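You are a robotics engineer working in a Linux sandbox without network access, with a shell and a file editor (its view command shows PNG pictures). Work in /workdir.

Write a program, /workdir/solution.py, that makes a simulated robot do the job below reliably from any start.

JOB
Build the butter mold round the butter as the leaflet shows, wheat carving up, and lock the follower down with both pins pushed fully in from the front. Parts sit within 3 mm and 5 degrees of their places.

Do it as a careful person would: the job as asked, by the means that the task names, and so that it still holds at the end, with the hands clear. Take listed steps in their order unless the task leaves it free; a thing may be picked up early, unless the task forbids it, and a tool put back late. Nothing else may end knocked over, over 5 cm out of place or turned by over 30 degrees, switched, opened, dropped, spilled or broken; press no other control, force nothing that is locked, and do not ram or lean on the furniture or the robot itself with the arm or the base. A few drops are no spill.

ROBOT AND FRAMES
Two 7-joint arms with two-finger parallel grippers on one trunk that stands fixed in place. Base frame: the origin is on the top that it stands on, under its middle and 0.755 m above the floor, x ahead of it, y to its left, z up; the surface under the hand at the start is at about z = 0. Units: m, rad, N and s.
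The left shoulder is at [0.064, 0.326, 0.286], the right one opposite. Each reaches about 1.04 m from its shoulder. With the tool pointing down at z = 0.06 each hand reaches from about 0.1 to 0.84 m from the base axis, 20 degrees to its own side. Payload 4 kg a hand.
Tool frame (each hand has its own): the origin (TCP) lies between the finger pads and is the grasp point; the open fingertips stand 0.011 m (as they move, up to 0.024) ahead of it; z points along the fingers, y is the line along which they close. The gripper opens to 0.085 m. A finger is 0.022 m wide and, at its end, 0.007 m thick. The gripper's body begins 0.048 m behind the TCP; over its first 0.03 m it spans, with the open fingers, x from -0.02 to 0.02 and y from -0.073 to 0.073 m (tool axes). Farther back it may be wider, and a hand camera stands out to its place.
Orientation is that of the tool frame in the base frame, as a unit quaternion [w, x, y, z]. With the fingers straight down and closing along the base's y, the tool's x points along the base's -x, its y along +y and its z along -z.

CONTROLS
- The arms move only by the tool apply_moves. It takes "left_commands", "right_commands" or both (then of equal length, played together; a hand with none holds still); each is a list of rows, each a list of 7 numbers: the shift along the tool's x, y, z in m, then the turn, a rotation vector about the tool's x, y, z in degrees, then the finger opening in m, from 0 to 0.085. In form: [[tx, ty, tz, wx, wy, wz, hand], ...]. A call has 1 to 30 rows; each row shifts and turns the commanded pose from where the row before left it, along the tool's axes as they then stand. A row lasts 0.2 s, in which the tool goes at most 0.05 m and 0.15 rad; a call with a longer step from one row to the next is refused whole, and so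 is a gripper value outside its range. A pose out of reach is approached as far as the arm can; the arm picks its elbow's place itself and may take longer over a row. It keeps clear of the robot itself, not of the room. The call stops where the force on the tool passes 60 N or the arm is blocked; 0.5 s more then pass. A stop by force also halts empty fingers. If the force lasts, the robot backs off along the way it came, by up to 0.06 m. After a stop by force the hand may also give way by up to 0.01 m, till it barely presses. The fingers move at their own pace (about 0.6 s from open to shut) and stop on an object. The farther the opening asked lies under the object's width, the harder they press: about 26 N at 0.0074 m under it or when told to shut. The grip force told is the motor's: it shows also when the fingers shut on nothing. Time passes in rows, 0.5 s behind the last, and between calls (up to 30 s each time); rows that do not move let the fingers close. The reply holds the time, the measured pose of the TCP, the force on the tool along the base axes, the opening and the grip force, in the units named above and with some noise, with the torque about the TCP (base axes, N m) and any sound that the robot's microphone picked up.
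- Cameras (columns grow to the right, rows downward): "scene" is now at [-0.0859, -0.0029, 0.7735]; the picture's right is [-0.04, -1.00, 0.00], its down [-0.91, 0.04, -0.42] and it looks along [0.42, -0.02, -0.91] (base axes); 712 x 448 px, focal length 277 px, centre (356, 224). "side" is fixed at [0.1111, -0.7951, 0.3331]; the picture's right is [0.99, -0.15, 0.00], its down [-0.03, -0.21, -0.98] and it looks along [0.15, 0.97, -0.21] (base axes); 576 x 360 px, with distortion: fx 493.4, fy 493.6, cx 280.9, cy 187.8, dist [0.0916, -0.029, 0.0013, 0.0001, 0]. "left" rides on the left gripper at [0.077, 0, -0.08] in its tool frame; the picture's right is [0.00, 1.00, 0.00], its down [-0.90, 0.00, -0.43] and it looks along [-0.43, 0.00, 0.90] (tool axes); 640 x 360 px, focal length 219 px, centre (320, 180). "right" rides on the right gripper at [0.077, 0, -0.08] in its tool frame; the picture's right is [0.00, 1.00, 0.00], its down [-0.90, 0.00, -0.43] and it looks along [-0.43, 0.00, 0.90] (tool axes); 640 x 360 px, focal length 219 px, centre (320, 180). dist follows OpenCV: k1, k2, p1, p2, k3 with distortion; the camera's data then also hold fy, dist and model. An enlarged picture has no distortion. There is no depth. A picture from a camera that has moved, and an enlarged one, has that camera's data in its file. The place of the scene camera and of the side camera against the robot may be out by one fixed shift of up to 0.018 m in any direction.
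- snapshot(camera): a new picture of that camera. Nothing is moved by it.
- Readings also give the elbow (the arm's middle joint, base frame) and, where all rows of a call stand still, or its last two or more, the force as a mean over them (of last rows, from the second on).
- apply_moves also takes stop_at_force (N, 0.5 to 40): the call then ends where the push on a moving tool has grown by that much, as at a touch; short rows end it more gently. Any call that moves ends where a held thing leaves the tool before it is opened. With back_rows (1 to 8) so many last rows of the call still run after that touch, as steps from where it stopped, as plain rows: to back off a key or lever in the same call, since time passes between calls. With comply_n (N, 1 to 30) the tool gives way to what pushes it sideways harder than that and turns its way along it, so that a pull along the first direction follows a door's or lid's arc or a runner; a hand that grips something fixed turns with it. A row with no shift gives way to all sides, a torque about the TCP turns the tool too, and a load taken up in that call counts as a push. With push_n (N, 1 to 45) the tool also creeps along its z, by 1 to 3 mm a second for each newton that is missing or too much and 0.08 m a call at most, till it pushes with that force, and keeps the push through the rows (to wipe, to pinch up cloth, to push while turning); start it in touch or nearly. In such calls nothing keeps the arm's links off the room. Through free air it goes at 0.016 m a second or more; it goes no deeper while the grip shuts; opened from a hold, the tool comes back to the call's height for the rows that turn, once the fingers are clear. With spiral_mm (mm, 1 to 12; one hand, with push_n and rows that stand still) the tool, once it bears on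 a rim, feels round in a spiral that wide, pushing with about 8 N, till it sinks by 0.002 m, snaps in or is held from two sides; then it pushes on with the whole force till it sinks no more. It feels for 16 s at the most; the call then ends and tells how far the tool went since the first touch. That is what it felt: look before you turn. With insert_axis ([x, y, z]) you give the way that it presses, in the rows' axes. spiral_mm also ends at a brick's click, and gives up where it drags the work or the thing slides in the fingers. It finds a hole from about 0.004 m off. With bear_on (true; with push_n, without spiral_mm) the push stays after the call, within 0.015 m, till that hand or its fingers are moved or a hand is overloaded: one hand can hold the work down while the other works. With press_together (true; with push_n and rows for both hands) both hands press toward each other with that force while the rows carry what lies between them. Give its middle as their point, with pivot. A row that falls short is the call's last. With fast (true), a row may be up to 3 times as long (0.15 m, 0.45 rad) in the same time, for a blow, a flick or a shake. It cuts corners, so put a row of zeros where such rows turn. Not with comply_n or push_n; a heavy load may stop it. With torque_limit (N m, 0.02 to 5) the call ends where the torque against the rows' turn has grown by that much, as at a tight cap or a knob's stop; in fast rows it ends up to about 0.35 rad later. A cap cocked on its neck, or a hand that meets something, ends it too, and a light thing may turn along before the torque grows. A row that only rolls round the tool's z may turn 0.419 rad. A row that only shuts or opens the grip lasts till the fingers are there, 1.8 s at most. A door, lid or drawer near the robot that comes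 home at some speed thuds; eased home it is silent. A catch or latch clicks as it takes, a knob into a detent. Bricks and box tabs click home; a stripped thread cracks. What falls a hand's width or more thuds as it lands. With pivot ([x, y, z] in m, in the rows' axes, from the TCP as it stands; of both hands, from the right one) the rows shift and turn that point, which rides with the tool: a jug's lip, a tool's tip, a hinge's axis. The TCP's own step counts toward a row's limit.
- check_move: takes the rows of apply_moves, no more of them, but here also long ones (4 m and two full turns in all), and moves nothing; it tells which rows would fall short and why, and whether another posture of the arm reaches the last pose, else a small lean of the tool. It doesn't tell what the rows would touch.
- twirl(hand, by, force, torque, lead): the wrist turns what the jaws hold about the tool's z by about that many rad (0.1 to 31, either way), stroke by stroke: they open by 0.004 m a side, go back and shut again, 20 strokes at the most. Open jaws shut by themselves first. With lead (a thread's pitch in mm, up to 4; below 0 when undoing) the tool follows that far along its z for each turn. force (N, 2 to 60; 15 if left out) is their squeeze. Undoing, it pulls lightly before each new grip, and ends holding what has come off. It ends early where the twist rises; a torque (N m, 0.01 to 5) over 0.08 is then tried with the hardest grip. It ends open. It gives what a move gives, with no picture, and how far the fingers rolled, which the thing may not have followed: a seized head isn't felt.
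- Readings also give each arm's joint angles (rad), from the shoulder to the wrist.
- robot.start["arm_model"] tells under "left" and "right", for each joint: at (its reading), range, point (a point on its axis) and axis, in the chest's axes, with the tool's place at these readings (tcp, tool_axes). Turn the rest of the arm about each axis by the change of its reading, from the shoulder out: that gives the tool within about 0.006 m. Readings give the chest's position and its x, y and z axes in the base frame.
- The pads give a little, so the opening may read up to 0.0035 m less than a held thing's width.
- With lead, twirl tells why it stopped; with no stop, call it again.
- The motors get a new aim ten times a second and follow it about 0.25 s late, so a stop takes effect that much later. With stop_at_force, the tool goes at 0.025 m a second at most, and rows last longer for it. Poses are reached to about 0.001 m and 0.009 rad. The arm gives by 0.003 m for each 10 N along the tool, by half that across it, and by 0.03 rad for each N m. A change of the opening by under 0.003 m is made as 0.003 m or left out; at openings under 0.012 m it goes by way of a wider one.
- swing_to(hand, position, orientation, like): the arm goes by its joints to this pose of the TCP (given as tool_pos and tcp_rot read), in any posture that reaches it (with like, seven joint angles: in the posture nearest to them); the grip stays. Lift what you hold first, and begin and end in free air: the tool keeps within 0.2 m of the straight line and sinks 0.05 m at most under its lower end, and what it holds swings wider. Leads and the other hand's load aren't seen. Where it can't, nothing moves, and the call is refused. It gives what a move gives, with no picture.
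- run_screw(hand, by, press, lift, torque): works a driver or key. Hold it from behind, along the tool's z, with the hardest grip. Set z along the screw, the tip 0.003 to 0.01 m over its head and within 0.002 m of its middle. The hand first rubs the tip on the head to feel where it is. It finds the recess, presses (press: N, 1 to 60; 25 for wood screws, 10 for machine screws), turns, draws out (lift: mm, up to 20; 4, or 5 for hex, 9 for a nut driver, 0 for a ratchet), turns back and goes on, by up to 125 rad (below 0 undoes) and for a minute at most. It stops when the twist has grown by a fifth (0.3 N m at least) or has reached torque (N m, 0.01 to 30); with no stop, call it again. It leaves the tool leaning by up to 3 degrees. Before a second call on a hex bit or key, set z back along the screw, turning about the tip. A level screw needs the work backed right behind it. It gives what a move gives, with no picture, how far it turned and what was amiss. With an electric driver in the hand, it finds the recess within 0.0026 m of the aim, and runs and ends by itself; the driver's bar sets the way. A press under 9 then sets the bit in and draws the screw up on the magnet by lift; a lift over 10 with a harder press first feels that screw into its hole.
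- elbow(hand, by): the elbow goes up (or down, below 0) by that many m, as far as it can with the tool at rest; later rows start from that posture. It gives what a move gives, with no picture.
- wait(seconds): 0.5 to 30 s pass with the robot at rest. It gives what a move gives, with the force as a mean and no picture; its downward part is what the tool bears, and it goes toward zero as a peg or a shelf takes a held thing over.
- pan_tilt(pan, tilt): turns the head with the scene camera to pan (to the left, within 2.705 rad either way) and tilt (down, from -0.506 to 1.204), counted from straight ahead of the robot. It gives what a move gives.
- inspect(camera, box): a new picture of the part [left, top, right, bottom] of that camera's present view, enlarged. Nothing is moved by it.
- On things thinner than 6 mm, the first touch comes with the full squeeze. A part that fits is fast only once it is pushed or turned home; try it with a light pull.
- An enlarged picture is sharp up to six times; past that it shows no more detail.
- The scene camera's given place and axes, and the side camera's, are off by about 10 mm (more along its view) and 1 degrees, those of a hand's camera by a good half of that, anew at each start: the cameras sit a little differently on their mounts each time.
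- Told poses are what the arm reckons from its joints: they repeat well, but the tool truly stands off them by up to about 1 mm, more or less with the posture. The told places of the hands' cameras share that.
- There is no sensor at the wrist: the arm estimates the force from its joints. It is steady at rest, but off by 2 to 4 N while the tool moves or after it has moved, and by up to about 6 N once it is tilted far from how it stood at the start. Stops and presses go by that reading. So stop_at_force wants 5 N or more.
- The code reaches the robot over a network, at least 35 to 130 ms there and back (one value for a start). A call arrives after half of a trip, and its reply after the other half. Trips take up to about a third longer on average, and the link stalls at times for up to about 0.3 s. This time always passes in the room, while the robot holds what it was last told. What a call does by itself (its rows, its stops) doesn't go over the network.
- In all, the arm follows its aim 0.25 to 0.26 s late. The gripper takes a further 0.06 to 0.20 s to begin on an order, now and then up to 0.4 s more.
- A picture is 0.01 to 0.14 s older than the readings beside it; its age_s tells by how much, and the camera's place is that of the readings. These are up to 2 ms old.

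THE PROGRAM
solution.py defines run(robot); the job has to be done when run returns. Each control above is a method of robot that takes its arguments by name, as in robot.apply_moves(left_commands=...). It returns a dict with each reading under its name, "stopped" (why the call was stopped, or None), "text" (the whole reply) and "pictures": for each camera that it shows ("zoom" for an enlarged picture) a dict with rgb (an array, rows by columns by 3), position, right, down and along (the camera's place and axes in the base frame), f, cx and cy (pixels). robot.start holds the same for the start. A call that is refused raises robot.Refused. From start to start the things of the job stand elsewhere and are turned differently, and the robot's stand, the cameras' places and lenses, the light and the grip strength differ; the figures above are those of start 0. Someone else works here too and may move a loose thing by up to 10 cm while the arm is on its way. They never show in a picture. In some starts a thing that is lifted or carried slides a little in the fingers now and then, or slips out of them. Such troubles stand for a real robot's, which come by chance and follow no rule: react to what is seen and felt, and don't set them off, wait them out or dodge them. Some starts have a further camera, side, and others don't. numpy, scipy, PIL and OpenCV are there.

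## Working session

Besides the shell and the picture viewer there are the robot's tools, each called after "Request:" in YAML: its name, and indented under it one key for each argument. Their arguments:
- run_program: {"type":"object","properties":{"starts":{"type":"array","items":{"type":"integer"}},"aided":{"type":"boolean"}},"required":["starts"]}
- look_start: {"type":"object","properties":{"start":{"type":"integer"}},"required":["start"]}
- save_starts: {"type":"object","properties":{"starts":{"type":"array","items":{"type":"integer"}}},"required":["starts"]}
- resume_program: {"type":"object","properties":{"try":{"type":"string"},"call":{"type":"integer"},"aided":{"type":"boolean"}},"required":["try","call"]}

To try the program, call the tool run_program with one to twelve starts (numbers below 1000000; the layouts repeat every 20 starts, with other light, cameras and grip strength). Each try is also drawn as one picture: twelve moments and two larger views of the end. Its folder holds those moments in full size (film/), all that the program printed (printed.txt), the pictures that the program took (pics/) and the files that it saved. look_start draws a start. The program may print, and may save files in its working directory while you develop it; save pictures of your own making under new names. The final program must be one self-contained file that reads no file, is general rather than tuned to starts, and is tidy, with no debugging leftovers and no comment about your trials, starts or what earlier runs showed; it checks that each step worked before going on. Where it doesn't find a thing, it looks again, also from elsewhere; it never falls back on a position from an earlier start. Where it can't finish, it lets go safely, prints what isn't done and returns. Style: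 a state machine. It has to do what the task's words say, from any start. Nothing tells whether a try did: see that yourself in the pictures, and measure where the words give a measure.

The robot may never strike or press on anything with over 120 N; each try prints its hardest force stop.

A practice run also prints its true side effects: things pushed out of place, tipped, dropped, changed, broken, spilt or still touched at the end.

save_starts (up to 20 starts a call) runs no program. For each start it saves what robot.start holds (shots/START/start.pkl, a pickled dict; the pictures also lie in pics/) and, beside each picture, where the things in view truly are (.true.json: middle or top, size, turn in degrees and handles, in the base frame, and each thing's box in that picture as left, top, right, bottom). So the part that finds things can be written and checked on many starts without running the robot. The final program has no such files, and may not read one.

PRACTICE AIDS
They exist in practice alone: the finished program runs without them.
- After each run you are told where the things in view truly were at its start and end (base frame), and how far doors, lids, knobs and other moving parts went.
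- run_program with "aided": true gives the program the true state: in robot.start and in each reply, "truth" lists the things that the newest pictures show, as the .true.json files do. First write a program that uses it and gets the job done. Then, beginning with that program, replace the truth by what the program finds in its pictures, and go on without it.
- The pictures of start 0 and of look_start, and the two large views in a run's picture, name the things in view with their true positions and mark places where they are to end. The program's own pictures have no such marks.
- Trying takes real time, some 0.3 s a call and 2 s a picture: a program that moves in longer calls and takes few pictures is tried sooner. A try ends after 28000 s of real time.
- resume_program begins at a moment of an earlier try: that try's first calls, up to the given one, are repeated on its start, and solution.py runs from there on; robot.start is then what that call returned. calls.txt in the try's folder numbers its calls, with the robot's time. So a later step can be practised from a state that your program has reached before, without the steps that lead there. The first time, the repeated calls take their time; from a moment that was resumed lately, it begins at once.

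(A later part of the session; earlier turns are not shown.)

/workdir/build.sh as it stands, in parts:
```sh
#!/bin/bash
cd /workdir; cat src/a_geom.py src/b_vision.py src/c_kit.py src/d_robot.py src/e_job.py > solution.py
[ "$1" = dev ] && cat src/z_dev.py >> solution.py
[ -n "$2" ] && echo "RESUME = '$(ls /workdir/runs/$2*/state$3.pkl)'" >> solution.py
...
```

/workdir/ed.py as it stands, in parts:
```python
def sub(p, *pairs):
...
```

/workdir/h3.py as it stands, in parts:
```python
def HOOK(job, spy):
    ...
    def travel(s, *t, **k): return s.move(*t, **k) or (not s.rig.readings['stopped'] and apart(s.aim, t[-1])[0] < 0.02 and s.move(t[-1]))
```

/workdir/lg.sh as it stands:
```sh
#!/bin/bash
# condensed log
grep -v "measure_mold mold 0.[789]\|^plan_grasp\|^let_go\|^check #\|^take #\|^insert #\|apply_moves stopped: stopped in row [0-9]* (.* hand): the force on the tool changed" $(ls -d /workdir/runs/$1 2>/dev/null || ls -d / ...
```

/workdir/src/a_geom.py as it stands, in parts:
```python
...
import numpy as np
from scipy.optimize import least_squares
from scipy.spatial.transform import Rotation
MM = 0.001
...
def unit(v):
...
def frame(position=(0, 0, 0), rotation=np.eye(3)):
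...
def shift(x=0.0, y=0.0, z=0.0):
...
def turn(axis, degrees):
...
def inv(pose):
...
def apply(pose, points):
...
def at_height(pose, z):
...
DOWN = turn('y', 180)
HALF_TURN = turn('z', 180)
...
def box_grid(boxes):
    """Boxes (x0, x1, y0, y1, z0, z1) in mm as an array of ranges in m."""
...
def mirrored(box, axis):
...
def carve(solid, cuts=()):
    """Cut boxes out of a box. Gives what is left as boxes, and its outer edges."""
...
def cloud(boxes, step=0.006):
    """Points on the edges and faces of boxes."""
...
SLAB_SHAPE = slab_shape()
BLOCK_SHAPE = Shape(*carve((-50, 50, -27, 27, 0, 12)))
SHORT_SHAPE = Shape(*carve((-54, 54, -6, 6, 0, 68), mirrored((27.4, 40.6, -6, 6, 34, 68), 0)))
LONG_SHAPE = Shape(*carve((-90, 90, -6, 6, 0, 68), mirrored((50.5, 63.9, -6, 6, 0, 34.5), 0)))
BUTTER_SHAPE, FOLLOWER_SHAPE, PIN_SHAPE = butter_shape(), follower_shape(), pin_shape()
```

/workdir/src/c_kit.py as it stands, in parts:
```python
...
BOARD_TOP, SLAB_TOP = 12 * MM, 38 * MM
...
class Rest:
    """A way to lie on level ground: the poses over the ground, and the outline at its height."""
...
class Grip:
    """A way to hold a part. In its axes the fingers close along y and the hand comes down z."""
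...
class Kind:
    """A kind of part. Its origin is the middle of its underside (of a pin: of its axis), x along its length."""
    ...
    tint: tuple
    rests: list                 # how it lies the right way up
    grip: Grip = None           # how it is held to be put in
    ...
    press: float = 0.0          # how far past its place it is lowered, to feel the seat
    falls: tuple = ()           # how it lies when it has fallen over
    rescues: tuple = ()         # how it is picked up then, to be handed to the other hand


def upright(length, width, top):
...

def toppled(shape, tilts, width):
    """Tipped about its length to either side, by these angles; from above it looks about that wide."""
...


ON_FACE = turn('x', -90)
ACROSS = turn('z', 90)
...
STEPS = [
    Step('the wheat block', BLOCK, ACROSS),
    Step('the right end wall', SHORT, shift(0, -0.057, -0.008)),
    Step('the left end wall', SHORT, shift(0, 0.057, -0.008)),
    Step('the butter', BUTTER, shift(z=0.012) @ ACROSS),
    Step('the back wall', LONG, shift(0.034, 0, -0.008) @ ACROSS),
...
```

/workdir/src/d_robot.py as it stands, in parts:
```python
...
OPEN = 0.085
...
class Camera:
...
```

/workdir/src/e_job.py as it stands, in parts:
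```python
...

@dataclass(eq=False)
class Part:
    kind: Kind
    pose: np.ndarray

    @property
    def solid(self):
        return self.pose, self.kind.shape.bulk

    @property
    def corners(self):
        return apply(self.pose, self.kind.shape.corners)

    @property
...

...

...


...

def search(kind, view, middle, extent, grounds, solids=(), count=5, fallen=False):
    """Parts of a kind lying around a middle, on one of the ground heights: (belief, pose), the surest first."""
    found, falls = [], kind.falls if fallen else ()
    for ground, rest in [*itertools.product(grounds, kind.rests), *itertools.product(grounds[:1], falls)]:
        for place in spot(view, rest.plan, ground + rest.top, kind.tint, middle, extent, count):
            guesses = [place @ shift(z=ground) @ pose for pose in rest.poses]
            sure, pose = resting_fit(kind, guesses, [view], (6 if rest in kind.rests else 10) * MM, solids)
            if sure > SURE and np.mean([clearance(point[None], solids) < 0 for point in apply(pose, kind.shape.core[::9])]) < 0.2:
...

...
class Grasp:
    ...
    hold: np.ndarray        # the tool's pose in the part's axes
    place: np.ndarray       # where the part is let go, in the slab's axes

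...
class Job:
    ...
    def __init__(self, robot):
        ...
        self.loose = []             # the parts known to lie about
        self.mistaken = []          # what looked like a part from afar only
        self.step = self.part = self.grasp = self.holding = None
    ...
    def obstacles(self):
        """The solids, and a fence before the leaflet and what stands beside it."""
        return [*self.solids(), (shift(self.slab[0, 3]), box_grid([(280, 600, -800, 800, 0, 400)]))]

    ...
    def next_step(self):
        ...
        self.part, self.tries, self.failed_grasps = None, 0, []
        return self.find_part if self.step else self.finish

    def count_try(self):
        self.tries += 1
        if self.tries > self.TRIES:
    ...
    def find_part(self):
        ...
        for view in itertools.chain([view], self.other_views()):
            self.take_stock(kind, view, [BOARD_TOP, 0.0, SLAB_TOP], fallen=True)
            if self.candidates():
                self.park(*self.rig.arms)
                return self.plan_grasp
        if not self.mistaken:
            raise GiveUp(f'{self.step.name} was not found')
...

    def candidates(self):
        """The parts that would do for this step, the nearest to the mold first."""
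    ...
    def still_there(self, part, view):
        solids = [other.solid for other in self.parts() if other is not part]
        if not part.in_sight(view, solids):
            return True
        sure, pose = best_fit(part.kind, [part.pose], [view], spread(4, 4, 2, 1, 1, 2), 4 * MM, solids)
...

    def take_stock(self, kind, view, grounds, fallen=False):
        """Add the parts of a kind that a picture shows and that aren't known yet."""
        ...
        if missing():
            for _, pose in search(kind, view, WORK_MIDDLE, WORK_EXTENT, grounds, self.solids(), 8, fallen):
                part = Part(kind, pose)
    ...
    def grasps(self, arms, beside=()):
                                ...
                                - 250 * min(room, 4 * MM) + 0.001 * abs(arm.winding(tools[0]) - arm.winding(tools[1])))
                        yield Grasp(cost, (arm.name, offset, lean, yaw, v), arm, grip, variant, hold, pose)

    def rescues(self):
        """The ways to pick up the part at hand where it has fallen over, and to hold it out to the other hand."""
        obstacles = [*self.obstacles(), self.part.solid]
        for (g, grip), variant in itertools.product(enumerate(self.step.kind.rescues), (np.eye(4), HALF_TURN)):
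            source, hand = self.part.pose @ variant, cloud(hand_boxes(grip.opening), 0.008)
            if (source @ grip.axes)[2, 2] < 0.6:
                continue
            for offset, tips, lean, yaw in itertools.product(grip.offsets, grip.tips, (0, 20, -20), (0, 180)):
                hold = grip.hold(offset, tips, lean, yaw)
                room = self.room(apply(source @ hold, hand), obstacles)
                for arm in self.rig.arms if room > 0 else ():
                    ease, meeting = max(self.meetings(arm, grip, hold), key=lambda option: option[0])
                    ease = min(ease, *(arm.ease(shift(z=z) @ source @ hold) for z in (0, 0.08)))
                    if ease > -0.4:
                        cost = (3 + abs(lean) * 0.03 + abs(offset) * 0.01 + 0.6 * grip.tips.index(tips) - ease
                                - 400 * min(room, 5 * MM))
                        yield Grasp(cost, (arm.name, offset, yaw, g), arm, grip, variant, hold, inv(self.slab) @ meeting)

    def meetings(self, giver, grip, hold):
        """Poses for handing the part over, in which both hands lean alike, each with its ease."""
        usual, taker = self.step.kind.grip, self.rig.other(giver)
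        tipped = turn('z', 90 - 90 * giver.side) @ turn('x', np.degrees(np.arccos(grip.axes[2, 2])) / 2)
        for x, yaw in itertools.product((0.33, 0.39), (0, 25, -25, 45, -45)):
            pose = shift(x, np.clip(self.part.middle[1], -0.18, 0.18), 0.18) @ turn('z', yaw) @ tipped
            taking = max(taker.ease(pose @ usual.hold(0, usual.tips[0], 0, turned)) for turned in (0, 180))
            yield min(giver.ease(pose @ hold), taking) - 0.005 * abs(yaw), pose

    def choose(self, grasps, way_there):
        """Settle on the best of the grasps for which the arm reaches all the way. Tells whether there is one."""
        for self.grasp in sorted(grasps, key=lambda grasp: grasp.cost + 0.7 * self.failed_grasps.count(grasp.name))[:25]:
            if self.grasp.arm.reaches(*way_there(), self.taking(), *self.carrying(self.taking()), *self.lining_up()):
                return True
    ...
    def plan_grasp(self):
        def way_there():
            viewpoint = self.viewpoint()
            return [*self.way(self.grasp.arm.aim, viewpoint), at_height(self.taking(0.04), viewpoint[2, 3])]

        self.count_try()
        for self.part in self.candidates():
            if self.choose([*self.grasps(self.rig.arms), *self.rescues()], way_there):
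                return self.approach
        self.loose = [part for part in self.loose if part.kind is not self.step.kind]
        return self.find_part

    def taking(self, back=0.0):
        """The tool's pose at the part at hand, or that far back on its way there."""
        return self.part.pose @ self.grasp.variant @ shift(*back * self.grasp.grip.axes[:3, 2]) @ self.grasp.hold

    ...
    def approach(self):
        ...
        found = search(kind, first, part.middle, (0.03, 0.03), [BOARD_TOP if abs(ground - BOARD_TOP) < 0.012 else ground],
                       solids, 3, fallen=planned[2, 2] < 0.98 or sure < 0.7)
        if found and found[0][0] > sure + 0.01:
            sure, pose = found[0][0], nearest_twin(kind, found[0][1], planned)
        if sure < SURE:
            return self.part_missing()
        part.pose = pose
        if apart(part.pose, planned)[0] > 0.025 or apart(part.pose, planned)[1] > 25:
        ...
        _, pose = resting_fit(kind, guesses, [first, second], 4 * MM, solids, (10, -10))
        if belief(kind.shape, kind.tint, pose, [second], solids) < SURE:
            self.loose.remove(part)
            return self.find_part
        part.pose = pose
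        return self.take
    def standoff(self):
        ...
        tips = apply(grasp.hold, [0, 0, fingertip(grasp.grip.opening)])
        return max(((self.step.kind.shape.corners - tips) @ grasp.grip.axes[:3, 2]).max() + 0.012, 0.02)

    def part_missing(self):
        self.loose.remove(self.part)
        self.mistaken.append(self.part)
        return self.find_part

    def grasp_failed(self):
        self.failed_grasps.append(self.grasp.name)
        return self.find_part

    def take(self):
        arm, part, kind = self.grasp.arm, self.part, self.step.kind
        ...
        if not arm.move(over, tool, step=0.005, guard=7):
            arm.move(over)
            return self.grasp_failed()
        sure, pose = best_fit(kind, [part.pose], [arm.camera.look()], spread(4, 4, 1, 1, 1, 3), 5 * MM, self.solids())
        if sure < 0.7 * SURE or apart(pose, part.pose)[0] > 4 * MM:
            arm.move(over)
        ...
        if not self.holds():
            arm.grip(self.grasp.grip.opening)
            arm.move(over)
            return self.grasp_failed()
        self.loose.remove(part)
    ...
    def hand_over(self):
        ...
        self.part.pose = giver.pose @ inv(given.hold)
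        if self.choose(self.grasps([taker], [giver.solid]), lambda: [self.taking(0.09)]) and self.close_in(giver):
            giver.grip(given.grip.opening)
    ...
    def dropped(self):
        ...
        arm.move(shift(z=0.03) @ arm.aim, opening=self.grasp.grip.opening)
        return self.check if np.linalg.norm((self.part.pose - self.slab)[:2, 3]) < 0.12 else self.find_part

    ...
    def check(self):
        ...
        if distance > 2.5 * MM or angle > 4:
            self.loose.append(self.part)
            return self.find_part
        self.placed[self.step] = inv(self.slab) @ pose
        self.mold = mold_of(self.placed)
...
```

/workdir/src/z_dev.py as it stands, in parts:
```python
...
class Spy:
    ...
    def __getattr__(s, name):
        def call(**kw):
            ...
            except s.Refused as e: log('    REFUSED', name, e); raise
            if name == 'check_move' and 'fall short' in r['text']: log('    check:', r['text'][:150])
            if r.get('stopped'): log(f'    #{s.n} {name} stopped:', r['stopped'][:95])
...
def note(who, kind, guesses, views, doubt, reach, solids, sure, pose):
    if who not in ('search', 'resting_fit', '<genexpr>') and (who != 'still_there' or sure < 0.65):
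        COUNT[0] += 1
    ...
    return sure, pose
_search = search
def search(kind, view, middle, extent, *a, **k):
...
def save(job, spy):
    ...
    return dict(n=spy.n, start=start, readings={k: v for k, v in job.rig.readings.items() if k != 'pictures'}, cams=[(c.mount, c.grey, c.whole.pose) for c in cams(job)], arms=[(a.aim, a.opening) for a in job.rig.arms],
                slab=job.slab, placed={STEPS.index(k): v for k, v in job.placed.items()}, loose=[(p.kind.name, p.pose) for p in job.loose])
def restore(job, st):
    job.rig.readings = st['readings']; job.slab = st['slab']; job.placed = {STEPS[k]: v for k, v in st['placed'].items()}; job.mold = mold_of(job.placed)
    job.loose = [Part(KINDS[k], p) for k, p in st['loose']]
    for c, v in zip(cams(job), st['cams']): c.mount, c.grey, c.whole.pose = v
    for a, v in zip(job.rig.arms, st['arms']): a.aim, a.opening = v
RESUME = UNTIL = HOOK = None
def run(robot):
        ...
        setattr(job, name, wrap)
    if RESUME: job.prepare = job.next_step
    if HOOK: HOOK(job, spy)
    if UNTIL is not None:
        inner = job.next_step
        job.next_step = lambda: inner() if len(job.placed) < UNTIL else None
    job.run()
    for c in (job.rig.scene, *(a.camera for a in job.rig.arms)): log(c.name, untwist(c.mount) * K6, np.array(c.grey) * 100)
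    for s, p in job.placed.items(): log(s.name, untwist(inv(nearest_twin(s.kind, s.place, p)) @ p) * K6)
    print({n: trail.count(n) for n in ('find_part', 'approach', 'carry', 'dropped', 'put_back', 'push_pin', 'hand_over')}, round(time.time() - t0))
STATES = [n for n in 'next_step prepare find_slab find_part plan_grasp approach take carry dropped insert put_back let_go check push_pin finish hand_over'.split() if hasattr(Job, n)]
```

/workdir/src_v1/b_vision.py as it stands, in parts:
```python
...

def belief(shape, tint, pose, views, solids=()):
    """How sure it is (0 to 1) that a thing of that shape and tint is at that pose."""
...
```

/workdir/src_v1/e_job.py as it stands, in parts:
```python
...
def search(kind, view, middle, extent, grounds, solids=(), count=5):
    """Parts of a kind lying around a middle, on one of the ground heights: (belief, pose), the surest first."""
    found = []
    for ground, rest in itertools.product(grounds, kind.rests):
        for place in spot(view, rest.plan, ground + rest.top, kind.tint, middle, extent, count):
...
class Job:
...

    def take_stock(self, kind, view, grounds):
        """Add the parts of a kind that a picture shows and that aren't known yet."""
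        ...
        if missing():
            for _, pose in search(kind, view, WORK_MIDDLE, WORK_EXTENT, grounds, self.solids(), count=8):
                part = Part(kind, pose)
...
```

```bash
cd /workdir && cat > lg2.sh <<'EOF'
#!/bin/bash
/workdir/lg.sh $1 ${3:-125} | sed -n "/$2/,\$p" | grep -v "still_there\|^find_part\|search pin 0.22\|search wheat\|close_in\|check: \|move .* True\|search.*\[\]" | sed 's/\] \[[-0-9., ]*$/]/; s/ real=[0-9]*//; s/ t=[0-9.]*//'
EOF
chmod +x lg2.sh; ./lg2.sh 031_start8 "find_part.*the left end" | head -34; echo ======; ./lg2.sh 031_start14 "SABOTAGE the back" | head -32
```

```text
approach #301 ('left', 0, 0, 0, 1) 
 [59] approach end wall 0.86 [354.3 316.8 11.] [-0. 0. 0.] err [-0.7 1.8 -1.] ( 0.0 tilt 0)
 [60] approach end wall 0.85 [0.85, 0.86] [354.5 316.6 11.9] [-0.1 0. 0.] err [-0.5 1.6 -0.1] ( 0.0 tilt 0)
 [61] take end wall 0.87 [354.7 316.6 11.1] [-0.1 -0.1 0.1] err [-0.3 1.5 -0.9] ( 0.0 tilt 0)
carry #308 (0.0119, 31.4)
 [63] measure_hold end wall 0.43 [0.52, 0.35] [264.4 87.8 78.4] [-179.8 0.5 0.7] err [0.1 1.3 5.4] ( 0.0 tilt 0)
 [64] measure_hold end wall 0.67 [0.7, 0.6] [264. 88. 73.4] [-179.8 -0.1 0.5] err [0.1 1.3 0.4] ( 0.0 tilt 0)
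 [66] measure_hold end wall 0.70 [0.8, 0.55] [264.7 88.4 48.] [179.6 -0.3 -0.2] err [-0.1 1.3 0.] ( 0.0 tilt 0)
 [67] measure_hold end wall 0.70 [0.8, 0.55] [264.7 88.4 48.] [179.6 -0.3 -0.2] err [-0.1 1.3 0.] ( 0.0 tilt 0)
 move left False off [0.2 0. 2.6] 0.3 [1.8, 0.7, 0.5] 
 [69] check end wall 0.68 [0.82, 0.52] [265.7 88.4 30.3] [180. 0.2 -0.3] err [0.5 1.2 0.3] ( 0.0 tilt 0)
approach #329 ('left', 20, 0, 0, 0) 
 [70] approach butter 0.77 [388.2 96.4 11.9] [89.9 0. 0.] err [0.2 1.4 -0.1] ( -90.0 tilt 0)
 search butter 0.03 [(0.77, 388, 96, 12), (0.69, 389, 86, 9), (0.61, 377, 96, 12)]
 [71] approach butter 0.86 [0.74, 0.98] [388. 96.3 11.8] [90. 0. 0.] err [0. 1.3 -0.2] ( -90.0 tilt 0)
 [72] take butter 0.97 [388.2 95.8 11.9] [89.9 -0.5 0.] err [0.2 0.7 -0.1] ( -90.0 tilt 0)
 pinch 54.1>54.3:0.0 50.7>50.5:0.1 53.3>53.2:0.1 49.9>50.5:0.1 52.8>53.2:0.1 49.4>49.7:0.8 52.5>52.4:0.0 49.1>49.7:0.4 52.4>5
carry #364 (0.0491, 1.5)
SABOTAGE the butter [264.4 32.2 137.] [89.6 -0. -0.3]
 move left False off [-0.7 1. 0.8] 0.4 [1.3, -0.7, -0.4] [0.134, 0.545, -1.129, 2.032, 0.618, 0.956, -0.014]
dropped #367 (0.0491, 0.0)
 [74] check butter 0.14 [0.24, 0.0] [266.2 30.4 60.3] [90.7 -1.7 -0.3] err [-42.9 1.1 15.3] ( -89.0 tilt 18)
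 [75] measure_mold mold 0.67 [264.9 31.6 38.3] [-0.5 -0. 0.] err [-0.1 1.6 0.3] ( -90.0 tilt 0)
 search mold 0.12 [(0.71, 265, 33, 41), (0.58, 251, 33, 41)]
 [76] measure_mold mold 0.68 [265. 31.7 38.5] [-0.5 -0. -0.] err [0. 1.7 0.5] ( -90.0 tilt 0)
 [77] check butter 0.09 [0.11, 0.01] [265.9 30.4 49.5] [90.7 -0.3 0.] err [-43.1 1.3 4.5] ( -89.0 tilt 18)
 [79] check butter 0.16 [0.26, 0.0] [263.8 28.1 60.1] [91.4 -2. -1.2] err [-45.4 -1.3 15.1] ( -89.0 tilt 18)
 search butter 0.22 [(0.9, 310, 29, 35), (0.78, 308, 38, 39), (0.7, 308, 12, 39)]
 search butter 0.22 [(0.9, 310, 29, 35), (0.75, 308, 39, 39), (0.71, 308, 12, 40), (0.51, 300, 27, 40)]
 search butter 0.22 [(0.9, 310, 29, 35), (0.75, 308, 39, 39), (0.71, 308, 12, 40)]
 search butter 0.22 [(0.9, 310, 29, 35), (0.78, 308, 39, 39), (0.71, 308, 12, 39), (0.5, 300, 26, 40)]
 search butter 0.22 [(0.91, 310, 29, 35), (0.75, 308, 39, 39), (0.69, 308, 12, 39)]
 search butter 0.22 [(0.9, 310, 29, 35), (0.76, 308, 39, 39), (0.71, 308, 12, 40)]
 search butter 0.22 [(0.9, 310, 29, 35), (0.76, 308, 39, 39), (0.71, 308, 12, 39)]
======
SABOTAGE the back wall [302.8 -52. 135.4] [-89.8 -0.1 -0.1]
 move right False off [4.2 -30.6 -1.1] 0.3 [-1.6, -1.7, -1.4] [0.337, 0.339, -0.665, 1.887, 0.246, 1.002, 0.464]
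dropped #268 (0.0244, 0.0)
 [57] measure_mold mold 0.67 [264.6 -21.5 38.6] [0.1 -0. -0.] err [-0.4 -1.5 0.6] ( -90.0 tilt 0)
 search mold 0.12 [(0.55, 264, -34, 37)]
 [58] measure_mold mold 0.67 [264.6 -21.5 38.6] [0.1 -0. -0.] err [-0.4 -1.5 0.6] ( -90.0 tilt 0)
 [59] check side wall 0.23 [0.18, 0.24] [298.6 -21. 31.1] [-90.1 1.7 -0.5] err [-16.2 131.9 -32.9] ( -90.0 tilt 25)
 [61] check side wall 0.14 [0.07, 0.2] [298.8 -24.2 31.2] [-90.2 -1.1 -0.5] err [-15.9 130.4 -32.8] ( -90.0 tilt 25)
 [62] measure_mold mold 0.68 [265.4 -21.5 38.3] [-0. 0. -0.] err [0.4 -1.5 0.3] ( -90.0 tilt 0)
 search mold 0.12 [(0.68, 266, -21, 39)]
 [63] measure_mold mold 0.68 [265.4 -21.5 38.3] [-0. 0. 0.] err [0.4 -1.5 0.3] ( -90.0 tilt 0)
 [64] check side wall 0.31 [0.26, 0.25] [299.3 -20.2 36.] [-90.2 1.4 -0.7] err [-15.3 133. -28.] ( -90.0 tilt 25)
 move right False off [-1.8 -1.2 -1.3] 0.4 [-1.2, 0.4, -1.2] [-0.466, 0.232, 0.522, 1.696, -0.384, 1.749, -0.471]
 search side wall 0.22 [(0.54, 341, -171, 12)]
approach #285 ('right', 0, 0, 0, 1) 
 [65] approach side wall 0.02 [343.6 -178.1 13.3] [71.6 0. 0.] err [28.6 -24.1 -50.7] ( -90.0 tilt 25)
 search side wall 0.22 [(0.56, 339, -169, 16)]
 search side wall 0.22 [(0.63, 381, -229, 33), (0.59, 426, -249, 14), (0.56, 339, -169, 16), (0.54, 319, -163, 16)]
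approach #291 ('right', 0, 0, 0, 1) 
 [66] approach side wall 0.91 [394.5 -236.4 13.5] [89.9 0. 0.] err [-0.5 -1.4 1.5] ( -90.0 tilt 0)
 search side wall 0.03 [(0.91, 394, -236, 13)]
 [67] approach side wall 0.88 [0.89, 0.87] [395. -236.4 15.4] [89.9 0. 0.] err [0. -1.4 3.4] ( -90.0 tilt 0)
 [68] take side wall 0.98 [395.1 -236.4 15.2] [89.9 0.2 -0.] err [0.1 -1.3 3.2] ( -90.0 tilt 0)
carry #298 (0.012, 22.4)
 [69] measure_mold mold 0.69 [264.6 -21.4 38.1] [-0.2 -0. -0.] err [-0.4 -1.4 0.1] ( -90.0 tilt 0)
 [70] measure_hold side wall 0.83 [0.7, 0.86] [299.5 -20.8 134.8] [-89.6 0. 0.2] err [0.4 0.2 1.8] ( -90.0 tilt 0)
 [71] measure_hold side wall 0.84 [0.74, 0.86] [299.5 -21. 134.8] [-89.5 -0.1 0.1] err [0.4 0. 1.8] ( -90.0 tilt 0)
 [73] measure_hold side wall 0.88 [0.94, 0.86] [298.7 -29. 105.2] [-90.5 -7.2 0.5] err [0.5 -0.8 -0.1] ( -90.0 tilt 8)
 [74] measure_hold side wall 0.89 [0.94, 0.87] [298.7 -29.2 105.3] [-90.5 -7.3 0.5] err [0.5 -0.8 0.] ( -90.0 tilt 8)
 move right False off [-0.1 0.7 35.2] 0.3 [-1.5, 1.0, -3.6] 
 [76] measure_hold side wall 0.91 [0.9, 0.91] [297.9 -24.2 106.6] [-89.8 -3.2 -0.3] err [0.1 -1.3 0.6] ( -90.0 tilt 3)
 [77] measure_hold side wall 0.91 [0.91, 0.91] [297.9 -24.3 106.7] [-89.8 -3.3 -0.3] err [0.1 -1.4 0.6] ( -90.0 tilt 3)
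```

```bash
cd /workdir && cat > t15.py <<'EOF'
from t6 import *
CRADLE=[(-52,-42,-3,3,-18,-8),(-21,-15,-8,8,-18,2),(29,35,-8,8,-18,2)]
def boxdraw(v,pose,boxes,c,w=200,h=130,k=3):
    im=cv2.resize(np.clip(v.raw[...,::-1]*1.5,0,255).astype(np.uint8),None,fx=k,fy=k,interpolation=cv2.INTER_CUBIC)
    for b in boxes:
        for e in carve(b)[1]:
            u=(v.project(apply(pose,e))+.5)*k; cv2.line(im,tuple(u[0].astype(int).tolist()),tuple(u[1].astype(int).tolist()),(0,0,255),1)
    u=(v.project(np.array(c))*k).astype(int); x0=max(u[0]-w*k//2,0); y0=max(u[1]-h*k//2,0)
    o=np.zeros((h*k,w*k,3),np.uint8); p=im[y0:y0+h*k,x0:x0+w*k]; o[:p.shape[0],:p.shape[1]]=p; return o
if __name__=='__main__':
    d=load('031_start9',137); P=shift(0.237,-0.1905,0.030)
    ims=[boxdraw(v,P,CRADLE,P[:3,3],320,200,2) for v in d['views']]
    cv2.imwrite('v/a.png',np.hstack(ims))
EOF
python3 t15.py
```

```text
(no output)
```

View /workdir/v/a.png

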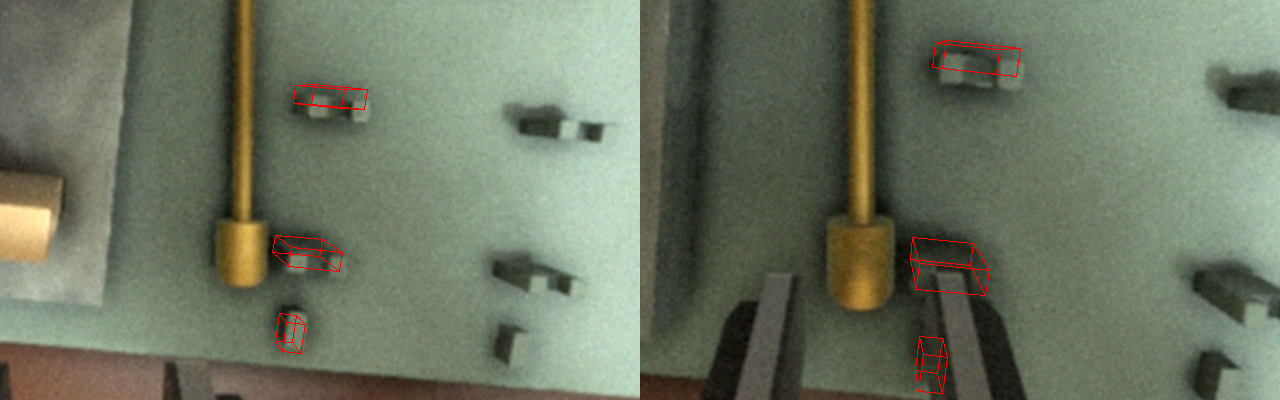

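```bash
cd /workdir && cat > t16.py <<'EOF'
from t15 import *
from t14 import pic
st=pickle.load(open('runs/025_start31/state225.pkl','rb'))
ims=[]
for n,c,P,B in ((303,1,shift(0.345,-0.285,0.012)@ACROSS,mirrored((-34,34,7,15,0,12),1)),(303,1,shift(0.305,0.15,0.012),mirrored((-21,21,7,15,0,12),1))):
    v=pic('025_start31',n,*st['cams'][c][:2]); ims.append(boxdraw(v,P,B,P[:3,3],125,80,5))
cv2.imwrite('v/a.png',np.hstack(ims))
EOF
python3 t16.py; grep -h "left the tool" runs/0[0-2]*/log.txt | sed 's/.*stopped in/in/' | cut -c1-30 | sort | uniq -c; grep -l "left the tool" runs/*/log.txt | tr '\n' ' '
```

```text
      1 in row 1 (left hand): the held
      1 in row 13 (left hand): the hel
      3 in row 4 (left hand): the held
      1 in row 5 (left hand): the held
      1 in row 6 (left hand): the held
      1 in row 6 (right hand): the hel
runs/014_start24/log.txt runs/024_start24/log.txt runs/024_start30/log.txt runs/025_start31/log.txt runs/031_start14/log.txt runs/031_start18/log.txt runs/031_start8/log.txt 
```

View /workdir/v/a.png

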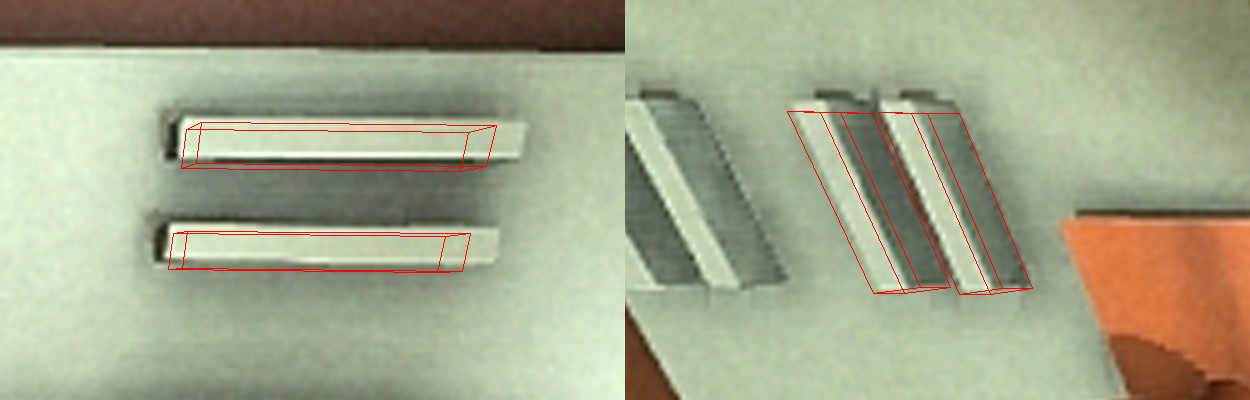

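```bash
cd /workdir && cp -r src src_v2 && python3 - <<'EOF'
from ed import sub
s=open('src/c_kit.py').read()
a=s.index('def toppled('); b=s.index('@dataclass(eq=False)\nclass Step')
s=s[:a]+'''ACROSS, ON_FACE, ON_END, OVER = turn('z', 90), turn('x', -90), turn('y', 90), turn('x', 180)


def wall_rests(length):
    """Upright, or fallen on a face."""
    flat = [turn('z', yaw) @ shift(0, 0.034, 0.006) @ turn('x', 90) for yaw in (0, 180)]
    return [upright(length, 12, 68), Rest(flat, [(0, length, 68)], 12 * MM)]


def wall_rescues(length, offsets, ear_z, ear_width):
    """From a face, across the wall's height or by an ear beyond a slot; by its faces, from an end or from below."""
    half, ear_x = length / 2, (length - ear_width) / 2
    ears = [Grip(ear_width * MM, (-4, 0), (0, 5, -5), shift(x * MM, 0, ear_z * MM) @ ON_FACE @ ACROSS, 0.005)
            for x in (ear_x, -ear_x)]
    return (Grip(0.068, (-4, 0), offsets, shift(z=0.034) @ ON_FACE, 0.014), *ears,
            Grip(0.012, (half - 25,), (-18, 0, 18), shift(z=0.034) @ ON_END), Grip(0.012, (-20,), (0,), OVER))


def rack(length):
    return box_grid(mirrored((-length / 2, length / 2, 7, 15, 0, 13), 1))


SLAB = Kind('slab', SLAB_SHAPE, None, [Rest([shift(z=26 * MM)], [(0, 132, 210), (0, 55, 101)], 26 * MM)])
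BLOCK = Kind('wheat block', BLOCK_SHAPE, (0.32, 0.38), [upright(100, 54, 12)],
             Grip(0.054, (2, 6), (0, 12, -12, 24, -24, 33, -33)), hover=0.016, press=0.003,
             rescues=(Grip(0.054, (-10, -6), (30, -30, 39, -39), OVER), Grip(0.012, (10,), (38, -38), shift(z=0.006) @ ON_FACE),
                      Grip(0.012, (32,), (0,), shift(z=0.006) @ ON_END @ ACROSS)))
SHORT = Kind('end wall', SHORT_SHAPE, (0.50, 0.28), wall_rests(108), Grip(0.012, (36, 56), (0, 16, -16)),
             hover=0.018, press=0.003, rescues=wall_rescues(108, (45, -45), 53, 13.4), stand=rack(44))
LONG = Kind('side wall', LONG_SHAPE, (0.20, 0.25), wall_rests(180), Grip(0.012, (46, 57), (0, 20, -20)),
            hover=0.076, press=0.003, rescues=wall_rescues(180, (38, -38, 77, -77), 16, 26.1), stand=rack(72))
BUTTER = Kind('butter', BUTTER_SHAPE, (0.13, 0.46), [upright(93, 48, 20)],
              Grip(0.050, (3, 8), (0, 10, -10, 20, -20)), hover=0.056, press=-0.001)
FOLLOWER = Kind('follower', FOLLOWER_SHAPE, (0.50, 0.28), [upright(101, 55, 10)], Grip(0.024, (24,)), hover=0.034, press=-0.001,
                rescues=(Grip(0.055, (-8,), (0, 30, -30), OVER), Grip(0.010, (10,), (38, -38), shift(z=0.005) @ ON_FACE),
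                         Grip(0.010, (32,), (0,), shift(z=0.005) @ ON_END @ ACROSS)))
PIN_CRADLED, PIN_LYING = shift(z=0.018), shift(z=0.006) @ turn('y', 3.5)
PIN = Kind('pin', PIN_SHAPE, (0.20, 0.50), [Rest([PIN_CRADLED, PIN_LYING], [(-44, 20, 16), (10, 88, 6)], 0.014)],
           Grip(0.016, (-9, -5), (-50,)), hover=0.045, rescues=(Grip(0.0056, (-3.5, -2), (10, 22, 36), ON_FACE),),
           stand=box_grid([(-52, -42, -4, 4, -18, -8), (-21, -15, -8, 8, -18, 3), (26, 32, -8, 8, -18, 3)]),
           twins=tuple(turn('x', roll) for roll in (90, 65, 115, -90, -65, -115)))


'''+s[b:]
open('src/c_kit.py','w').write(s)
sub('c_kit.py',('''    falls: tuple = ()           # how it lies when it has fallen over
    rescues: tuple = ()         # how it is picked up then, to be handed to the other hand
''','''    rescues: tuple = ()         # how else it may be picked up, to be handed to the other hand
    stand: np.ndarray = None    # the boxes of the rack or cradle that it comes in
    twins: tuple = (np.eye(4), HALF_TURN)       # turns that leave its look unchanged
'''),('    rests: list                 # how it lies the right way up','    rests: list                 # how it lies on level ground'))

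s=open('src/b_vision.py').read()
s=s.replace('''def belief(shape''','''def tinted_space(views, tint, points, solids):
    """How far (0 to 1) each point has the tint in all the views that show it, two at least."""
    values = []
    for view in views:
        tinted = view.likeness(view.image, tint).astype(np.float32)
        tinted -= 0.6 * cv2.morphologyEx(tinted, cv2.MORPH_OPEN, np.ones((61, 61)))     # a table of that tint counts less
        pixels = view.project(points.reshape(len(points), -1, 3))
        values.append(view.sample(pixels, cv2.GaussianBlur(tinted, (0, 0), 0.8)).reshape(points.shape[:-1]))
    values, space = np.array(values), np.zeros(points.shape[:-1])
    likely = (values > 0.45).sum(0) >= 2
    shown = np.array([view.shows(points[likely], solids) for view in views])
    space[likely] = (shown.sum(0) >= 2) * np.prod((values[:, likely] + 0.02) ** shown, 0) ** (1 / shown.sum(0).clip(1))
    return space


def hunt(shape, tint, views, middle, solids, count=24):
    """Poses around a middle, turned any way, in which a shape lies within the space of its tint."""
    cell, random = 3.5 * MM, np.random.default_rng(0)
    corner = np.array([middle[0] - 0.19, middle[1] - 0.19, 0.0])
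    grid = corner + cell * np.moveaxis(np.indices((110, 110, 42)), 0, -1)
    space = tinted_space(views, tint, grid, solids)
    weights = ndimage.gaussian_filter(space, 2).ravel() ** 2 + 1e-12
    points = random.permutation(cloud(shape.boxes))[:150]
    centre = points.mean(0)

    def scores(places, turns):
        spots = places[:, None] + (points - centre) @ turns.as_matrix().swapaxes(1, 2)
        return ndimage.map_coordinates(space, np.moveaxis(spots - corner, -1, 0) / cell, order=1).mean(1)

    places = random.choice(grid.reshape(-1, 3), 20 * count, p=weights / weights.sum())
    turns = Rotation.from_quat(random.normal(size=(len(places), 4)))
    for number, size in zip(np.geomspace(len(places), count, 40).astype(int), np.geomspace(1, 0.05, 40)):
        sizes = size * np.linspace(0, 1, 30).repeat(len(places))[:, None]
        tried = np.tile(np.arange(len(places)), 30)
        places = places[tried] + 0.02 * sizes * random.normal(size=(len(tried), 3))
        turns = turns[tried] * Rotation.from_rotvec(0.6 * sizes * random.normal(size=(len(tried), 3)))
        score = scores(places, turns).reshape(30, -1)
        best = (score.argmax(0) * score.shape[1] + np.arange(score.shape[1]))[np.argsort(-score.max(0))[:number]]
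        places, turns = places[best], turns[best]
    return [frame(place, turned) @ shift(*-centre) for place, turned in zip(places, turns.as_matrix())]


def belief(shape''')
open('src/b_vision.py','w').write(s)
sub('a_geom.py',('from scipy.optimize','from scipy import ndimage\nfrom scipy.optimize'))

sub('e_job.py',
('''def search(kind, view, middle, extent, grounds, solids=(), count=5, fallen=False):''','''def free_fit(kind, views, middle, solids):
    """Fit a part that may lie any way up, somewhere around a middle."""
    guesses = []
    for pose in hunt(kind.shape, kind.tint, views, middle, solids):
        part = Part(kind, pose)
        if len(guesses) < 6 and all(np.abs(part.extent - other.extent).max() > 6 * MM for other in guesses):
            guesses.append(part)
    centre = shift(*Part(kind, np.eye(4)).middle)
    flips = [centre @ flip @ inv(centre) for flip in (np.eye(4), turn('y', 180))]
    sure, pose = best_fit(kind, [part.pose @ flip for part in guesses for flip in flips], views, LOOSE, 7 * MM, solids)
    if kind in (BLOCK, BUTTER) and pose[2, 2] < 0:
        pose = pose @ flips[1]
    return sure, rolled_level(pose) if kind is PIN else pose


def search(kind, view, middle, extent, grounds, solids=(), count=5):'''),
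('''    found, falls = [], kind.falls if fallen else ()
    for ground, rest in [*itertools.product(grounds, kind.rests), *itertools.product(grounds[:1], falls)]:''','''    found = []
    for ground, rest in itertools.product(grounds, kind.rests):'''),
('(6 if rest in kind.rests else 10) * MM','6 * MM'),
('''    pose: np.ndarray

    @property
    def solid''','''    pose: np.ndarray
    surveyed: bool = False

    @property
    def solid'''),
('''    @property
    def middle(self):
        return (self.corners.min(0) + self.corners.max(0)) / 2
''','''    @property
    def extent(self):
        return np.array([self.corners.min(0), self.corners.max(0)])

    @property
    def middle(self):
        return self.extent.mean(0)
'''),
('''        self.mistaken = []          # what''','''        self.stands = []            # the emptied racks and cradles
        self.mistaken = []          # what'''),
('''        """The solids, and a fence before the leaflet and what stands beside it."""
        return [*self.solids(), (''','''        """The solids, the stands, and a fence before the leaflet and what is beside it."""
        return [*self.solids(), *self.stands, ('''),
('''            self.take_stock(kind, view, [BOARD_TOP, 0.0, SLAB_TOP], fallen=True)
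            if self.candidates():
                self.park(*self.rig.arms)
                return self.plan_grasp
''','''            if not self.candidates():
                self.take_stock(kind, view, [BOARD_TOP, 0.0, SLAB_TOP])
            if self.candidates():
                return self.plan_grasp
'''),
('''    def candidates(self):''','''    def survey(self):
        """Look all round the place where the part at hand was last, as it isn't there or lies in some odd way."""
        self.park(*self.rig.arms)
        kind, middle, views = self.step.kind, self.part.middle, []
        self.loose = [part for part in self.loose if part is not self.part]
        arm = min(self.rig.arms, key=lambda arm: abs(np.linalg.norm(middle[:2] - arm.shoulder[:2]) - 0.45))
        for yaw in (45, 135, 225, 315):
            tool = shift(*middle[:2], 0.2) @ turn('z', arm.azimuth(shift(*middle) @ DOWN) + yaw * arm.side) @ DOWN @ shift(0.05)
            way = route(arm.aim, shift(x=max(0.0, 0.17 - tool[0, 3])) @ tool, 0.2)
            if arm.reaches(*way) and arm.travel(*way):
                views.append(arm.camera.look())
        sure, pose = free_fit(kind, views, middle, self.solids()) if len(views) > 1 else (0.0, None)
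        if sure < SURE:
            self.mistaken.append(self.part)
            return self.find_part
        self.part = Part(kind, pose, surveyed=True)
        self.loose = [self.part, *(part for part in self.loose if not (part.kind is kind and part.covers(self.part)))]
        return self.find_part

    def candidates(self):'''),
('''        if not part.in_sight(view, solids):
            return True''','''        if (part.surveyed and part.kind is self.step.kind) or not part.in_sight(view, solids):
            return True'''),
('def take_stock(self, kind, view, grounds, fallen=False):','def take_stock(self, kind, view, grounds):'),
('self.solids(), 8, fallen):','self.solids(), count=8):'),
('''                        yield Grasp(cost, (arm.name, offset, lean, yaw, v), arm, grip, variant, hold, pose)''','''                        yield Grasp(cost, (arm.name, offset, lean, yaw, v), arm, grip, variant, hold, np.eye(3)[2], pose)'''),
('''    place: np.ndarray       # where the part is let go''','''    back: np.ndarray        # the side from which the tool comes, in the part's axes
    place: np.ndarray       # where the part is let go'''),
('shift(*back * self.grasp.grip.axes[:3, 2])','shift(*back * self.grasp.back)'),
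('@ grasp.grip.axes[:3, 2]).max()','@ grasp.back).max()'),
('''        self.count_try()
        for self.part in self.candidates():
            if self.choose([*self.grasps(self.rig.arms), *self.rescues()], way_there):
                return self.approach
''','''        self.count_try()
        self.park(*self.rig.arms)
        for self.part in self.candidates():
            if self.choose([*self.grasps(self.rig.arms), *(self.rescues() if self.part.surveyed else ())], whole_way):
                return self.approach
            if not self.part.surveyed:
                return self.survey
'''),
('''        def way_there():
            viewpoint = self.viewpoint()
            return [*self.way(self.grasp.arm.aim, viewpoint), at_height(self.taking(0.04), viewpoint[2, 3])]
''','''        def whole_way():
            viewpoint, tool = self.viewpoint(), self.taking()
            return [*self.way(self.grasp.arm.aim, viewpoint), at_height(self.taking(0.04), viewpoint[2, 3]), tool,
                    *self.carrying(tool), *self.lining_up()]
'''),
('def choose(self, grasps, way_there):','def choose(self, grasps, way):'),
('reaches(*way_there(), self.taking(), *self.carrying(self.taking()), *self.lining_up()):','reaches(*way()):'),
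('lambda: [self.taking(0.09)]) and','lambda: [self.taking(0.09), self.taking()]) and'),
('''                       solids, 3, fallen=planned[2, 2] < 0.98 or sure < 0.7)
        if found and found[0][0] > sure + 0.01:''','''                       solids, 3) if not part.surveyed else []
        if found and found[0][0] > sure + 0.01:'''),
('''        if sure < SURE:
            return self.part_missing()
''','''        if sure < SURE:
            return self.survey
'''),
('''        if belief(kind.shape, kind.tint, pose, [second], solids) < SURE:
            self.loose.remove(part)
            return self.find_part
''','''        if belief(kind.shape, kind.tint, pose, [second], solids) < SURE:
            return self.survey
'''),
('''    def part_missing(self):
        self.loose.remove(self.part)
        self.mistaken.append(self.part)
        return self.find_part

''',''),
('''            arm.move(over)
            self.loose.remove(part)
            return self.find_part
''','''            arm.move(over)
            return self.survey
'''),
('''        self.failed_grasps.append(self.grasp.name)
        return self.find_part

    def take''','''        self.failed_grasps.append(self.grasp.name)
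        return self.survey

    def take'''),
('''        self.loose.remove(part)
        self.holding, self.mistaken = tool, []
''','''        if kind.stand is not None and not part.surveyed:
            self.stands.append((part.pose, kind.stand))
        self.loose.remove(part)
        self.holding, self.mistaken = tool, []
'''),
('< 0.12 else self.find_part','< 0.07 else self.survey'),
('''                break
        else:
            return self.find_part
''','''                break
        else:
            return self.survey
'''),
('''            self.loose.append(self.part)
            return self.find_part
        self.placed''','''            return self.survey
        self.placed'''),
('''        arm.grip(self.grasp.grip.opening)
        self.holding = None
        return self.find_part''','''        arm.grip(self.grasp.grip.opening)
        self.part.pose, self.holding = arm.pose @ inv(self.grasp.hold), None
        return self.survey'''),
)
s=open('src/e_job.py').read()
a=s.index('    def rescues(self):'); b=s.index('    def choose(self')
s=s[:a]+'''    def rescues(self):
        """The ways to pick up the part at hand where it lies awkwardly, and to hold it out to the other hand."""
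        kind, obstacles = self.step.kind, [*self.obstacles(), self.part.solid]
        for g, grip in enumerate(kind.rescues):
            hand = cloud(hand_boxes(grip.opening), 0.008)
            for offset, tips, lean, yaw in itertools.product(grip.offsets, grip.tips, (0, 20, -20, 45, -45), (0, 180)):
                hold = grip.hold(offset, tips, lean, yaw)
                for variant in kind.twins:
                    tool = self.part.pose @ variant @ hold
                    room = self.room(apply(tool, hand), obstacles) if tool[2, 2] < -0.7 else -np.inf
                    for arm in self.rig.arms if room > 0 else ():
                        ease, meeting = max(self.meetings(arm, grip, hold), key=lambda option: option[0])
                        ease = min(ease, *(arm.ease(shift(z=z) @ tool) for z in (0, 0.08)))
                        cost = (3 + abs(lean) * 0.02 + abs(offset) * 0.01 + 0.6 * (grip.tips.index(tips) + g) - ease
                                + 2 * (1 + tool[2, 2]) - 400 * min(room, 5 * MM))
                        if ease > -0.4:
                            yield Grasp(cost, (arm.name, offset, g), arm, grip, variant, hold, -hold[:3, 2], meeting)

    def meetings(self, giver, grip, hold):
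        """Places for handing the part over, with the two hands leaning alike; each with its ease."""
        usual, taker, side = self.step.kind.grip, self.rig.other(giver), grip.axes[:3, 2]
        across, up = unit(side - [0, 0, 1]), unit(side + [0, 0, 1] + 1e-3 * grip.axes[:3, 0])
        tipped = turn('z', 90 - 90 * giver.side) @ frame(rotation=[np.cross(across, up), across, up])
        for x, yaw in itertools.product((0.33, 0.39), (0, 25, -25, 45, -45)):
            pose = shift(x, np.clip(self.part.middle[1], -0.18, 0.18), 0.19) @ turn('z', yaw) @ tipped
            taking = max(taker.ease(pose @ usual.hold(0, usual.tips[0], 0, turned)) for turned in (0, 180))
            yield min(giver.ease(pose @ hold), taking) - 0.005 * abs(yaw), inv(self.slab) @ pose

'''+s[b:]
open('src/e_job.py','w').write(s)
sub('z_dev.py',('finish hand_over','finish hand_over survey'),("'hand_over')}","'hand_over', 'survey')}"),
('''_search = search''','''_free = free_fit
def free_fit(kind, views, middle, solids):
    t = time.time(); sure, pose = _free(kind, views, middle, solids); log('    free_fit took', round(time.time() - t))
    return note('survey', kind, middle, views, LOOSE, 0, solids, sure, pose)
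_search = search'''),("'resting_fit', '<genexpr>')","'resting_fit', '<genexpr>', 'free_fit')"),
("    if RESUME: job.prepare = job.next_step\n","""    if RESUME: job.prepare = job.next_step
    if LOST:
        job.step = next(s for s in STEPS if s not in job.placed); job.rig.readings = spy.wait(seconds=0.5)
        for a in job.rig.arms: a.aim, a.opening = a.pose, min(a.width, OPEN)
        for k, p in LOST[1:]:
            p = min((q for q in job.loose if q.kind is k), key=lambda q: np.linalg.norm(q.middle[:2] - np.array(p) * MM), default=None)
            if p: job.loose.remove(p); k.stand is None or job.stands.append((p.pose, k.stand))
        job.part = Part(job.step.kind, shift(*np.array(LOST[0]) * MM)); job.prepare = job.survey
"""),("RESUME = UNTIL = HOOK = None","RESUME = UNTIL = HOOK = LOST = None"),
("loose=[(p.kind.name, p.pose) for p in job.loose])","loose=[(p.kind.name, p.pose) for p in job.loose], stands=job.stands)"),
("    job.loose = [Part(KINDS[k], p) for k, p in st['loose']]","    job.loose = [Part(KINDS[k], p) for k, p in st['loose']]; job.stands = st.get('stands', [])"))
EOF
for s in 5 6 8 9 14 18; do echo $s $(ls runs/031_start$s/state* | sed 's/.*state//; s/.pkl//' | sort -n | tail -1) $(grep -A12 SABOTAGE runs/031_start$s/log.txt | grep "SABOTAGE\|^find_part" | tail -3 | cut -c1-50| tr '\n' '|'); done
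```

```text
5 500 SABOTAGE the front wall [182.6 -20.7 136.5] [-90.2|SABOTAGE the left pin [178.8 11.5 164.7] [ 0.5 -0|find_part #462 t=1230.9 real=1823 the left pin |
6 381 SABOTAGE the left pin [ 236.9 -142.6 47.6] [ 0.1|find_part #310 t=592.9 real=687 the left pin |find_part #319 t=615.8 real=712 the left pin |
8 324 find_part #131 t=282.0 real=327 the right end wall|SABOTAGE the butter [264.4 32.2 137. ] [89.6 -0. |find_part #380 t=719.2 real=936 the butter |
9 448 find_part #380 t=798.3 real=1011 the follower |SABOTAGE the right pin [ 250.6 -112.1 140.1] [ 0.|find_part #475 t=963.5 real=1218 the right pin |
14 254 SABOTAGE the right end wall [294.7 13.7 110.9] [-|find_part #100 t=232.3 real=293 the right end wall|SABOTAGE the back wall [302.8 -52. 135.4] [-89.8 |
18 291 find_part #264 t=542.9 real=609 the front wall |SABOTAGE the follower [226.1 31.7 133.1] [-119.7 |find_part #318 t=640.0 real=715 the follower |
```

```bash
cd /workdir && python3 - <<'EOF'
from ed import sub
sub('c_kit.py',("for roll in (90, 65, 115, -90, -65, -115)","for roll in range(0, 360, 30)"))
sub('e_job.py',("if tool[2, 2] < -0.7 else","if tool[2, 2] < -0.65 else"),("if kind.stand is not None and not part.surveyed:","if kind.stand is not None and self.tries == 1:"),
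('''def free_fit(kind, views, middle, solids):
    """Fit a part that may lie any way up, somewhere around a middle."""
    guesses = []
    for pose in hunt(kind.shape, kind.tint, views, middle, solids):''','''def free_fit(kind, near, views, solids):
    """Fit a part that may lie any way up, somewhere near a pose."""
    guesses = [Part(kind, near)]
    for pose in hunt(kind.shape, kind.tint, views, guesses[0].middle, solids):'''),
("free_fit(kind, views, middle, self.solids())","free_fit(kind, self.part.pose, views, self.solids())"),("if len(guesses) < 6 and","if len(guesses) < 7 and"))
sub('z_dev.py',("def free_fit(kind, views, middle, solids):","def free_fit(kind, near, views, solids):"),("_free(kind, views, middle, solids)","_free(kind, near, views, solids)"),("note('survey', kind, middle,","note('survey', kind, near,"),
("log('    check:', r['text'][:150])","log('    check:', r['text'].replace(' hand would fall short', '')[:110])"))
EOF
./build.sh dev 031_start18 291 "UNTIL = 7; LOST = [(226,32,100), (FOLLOWER,(250,135))]"
```

```text
1716 solution.py
```

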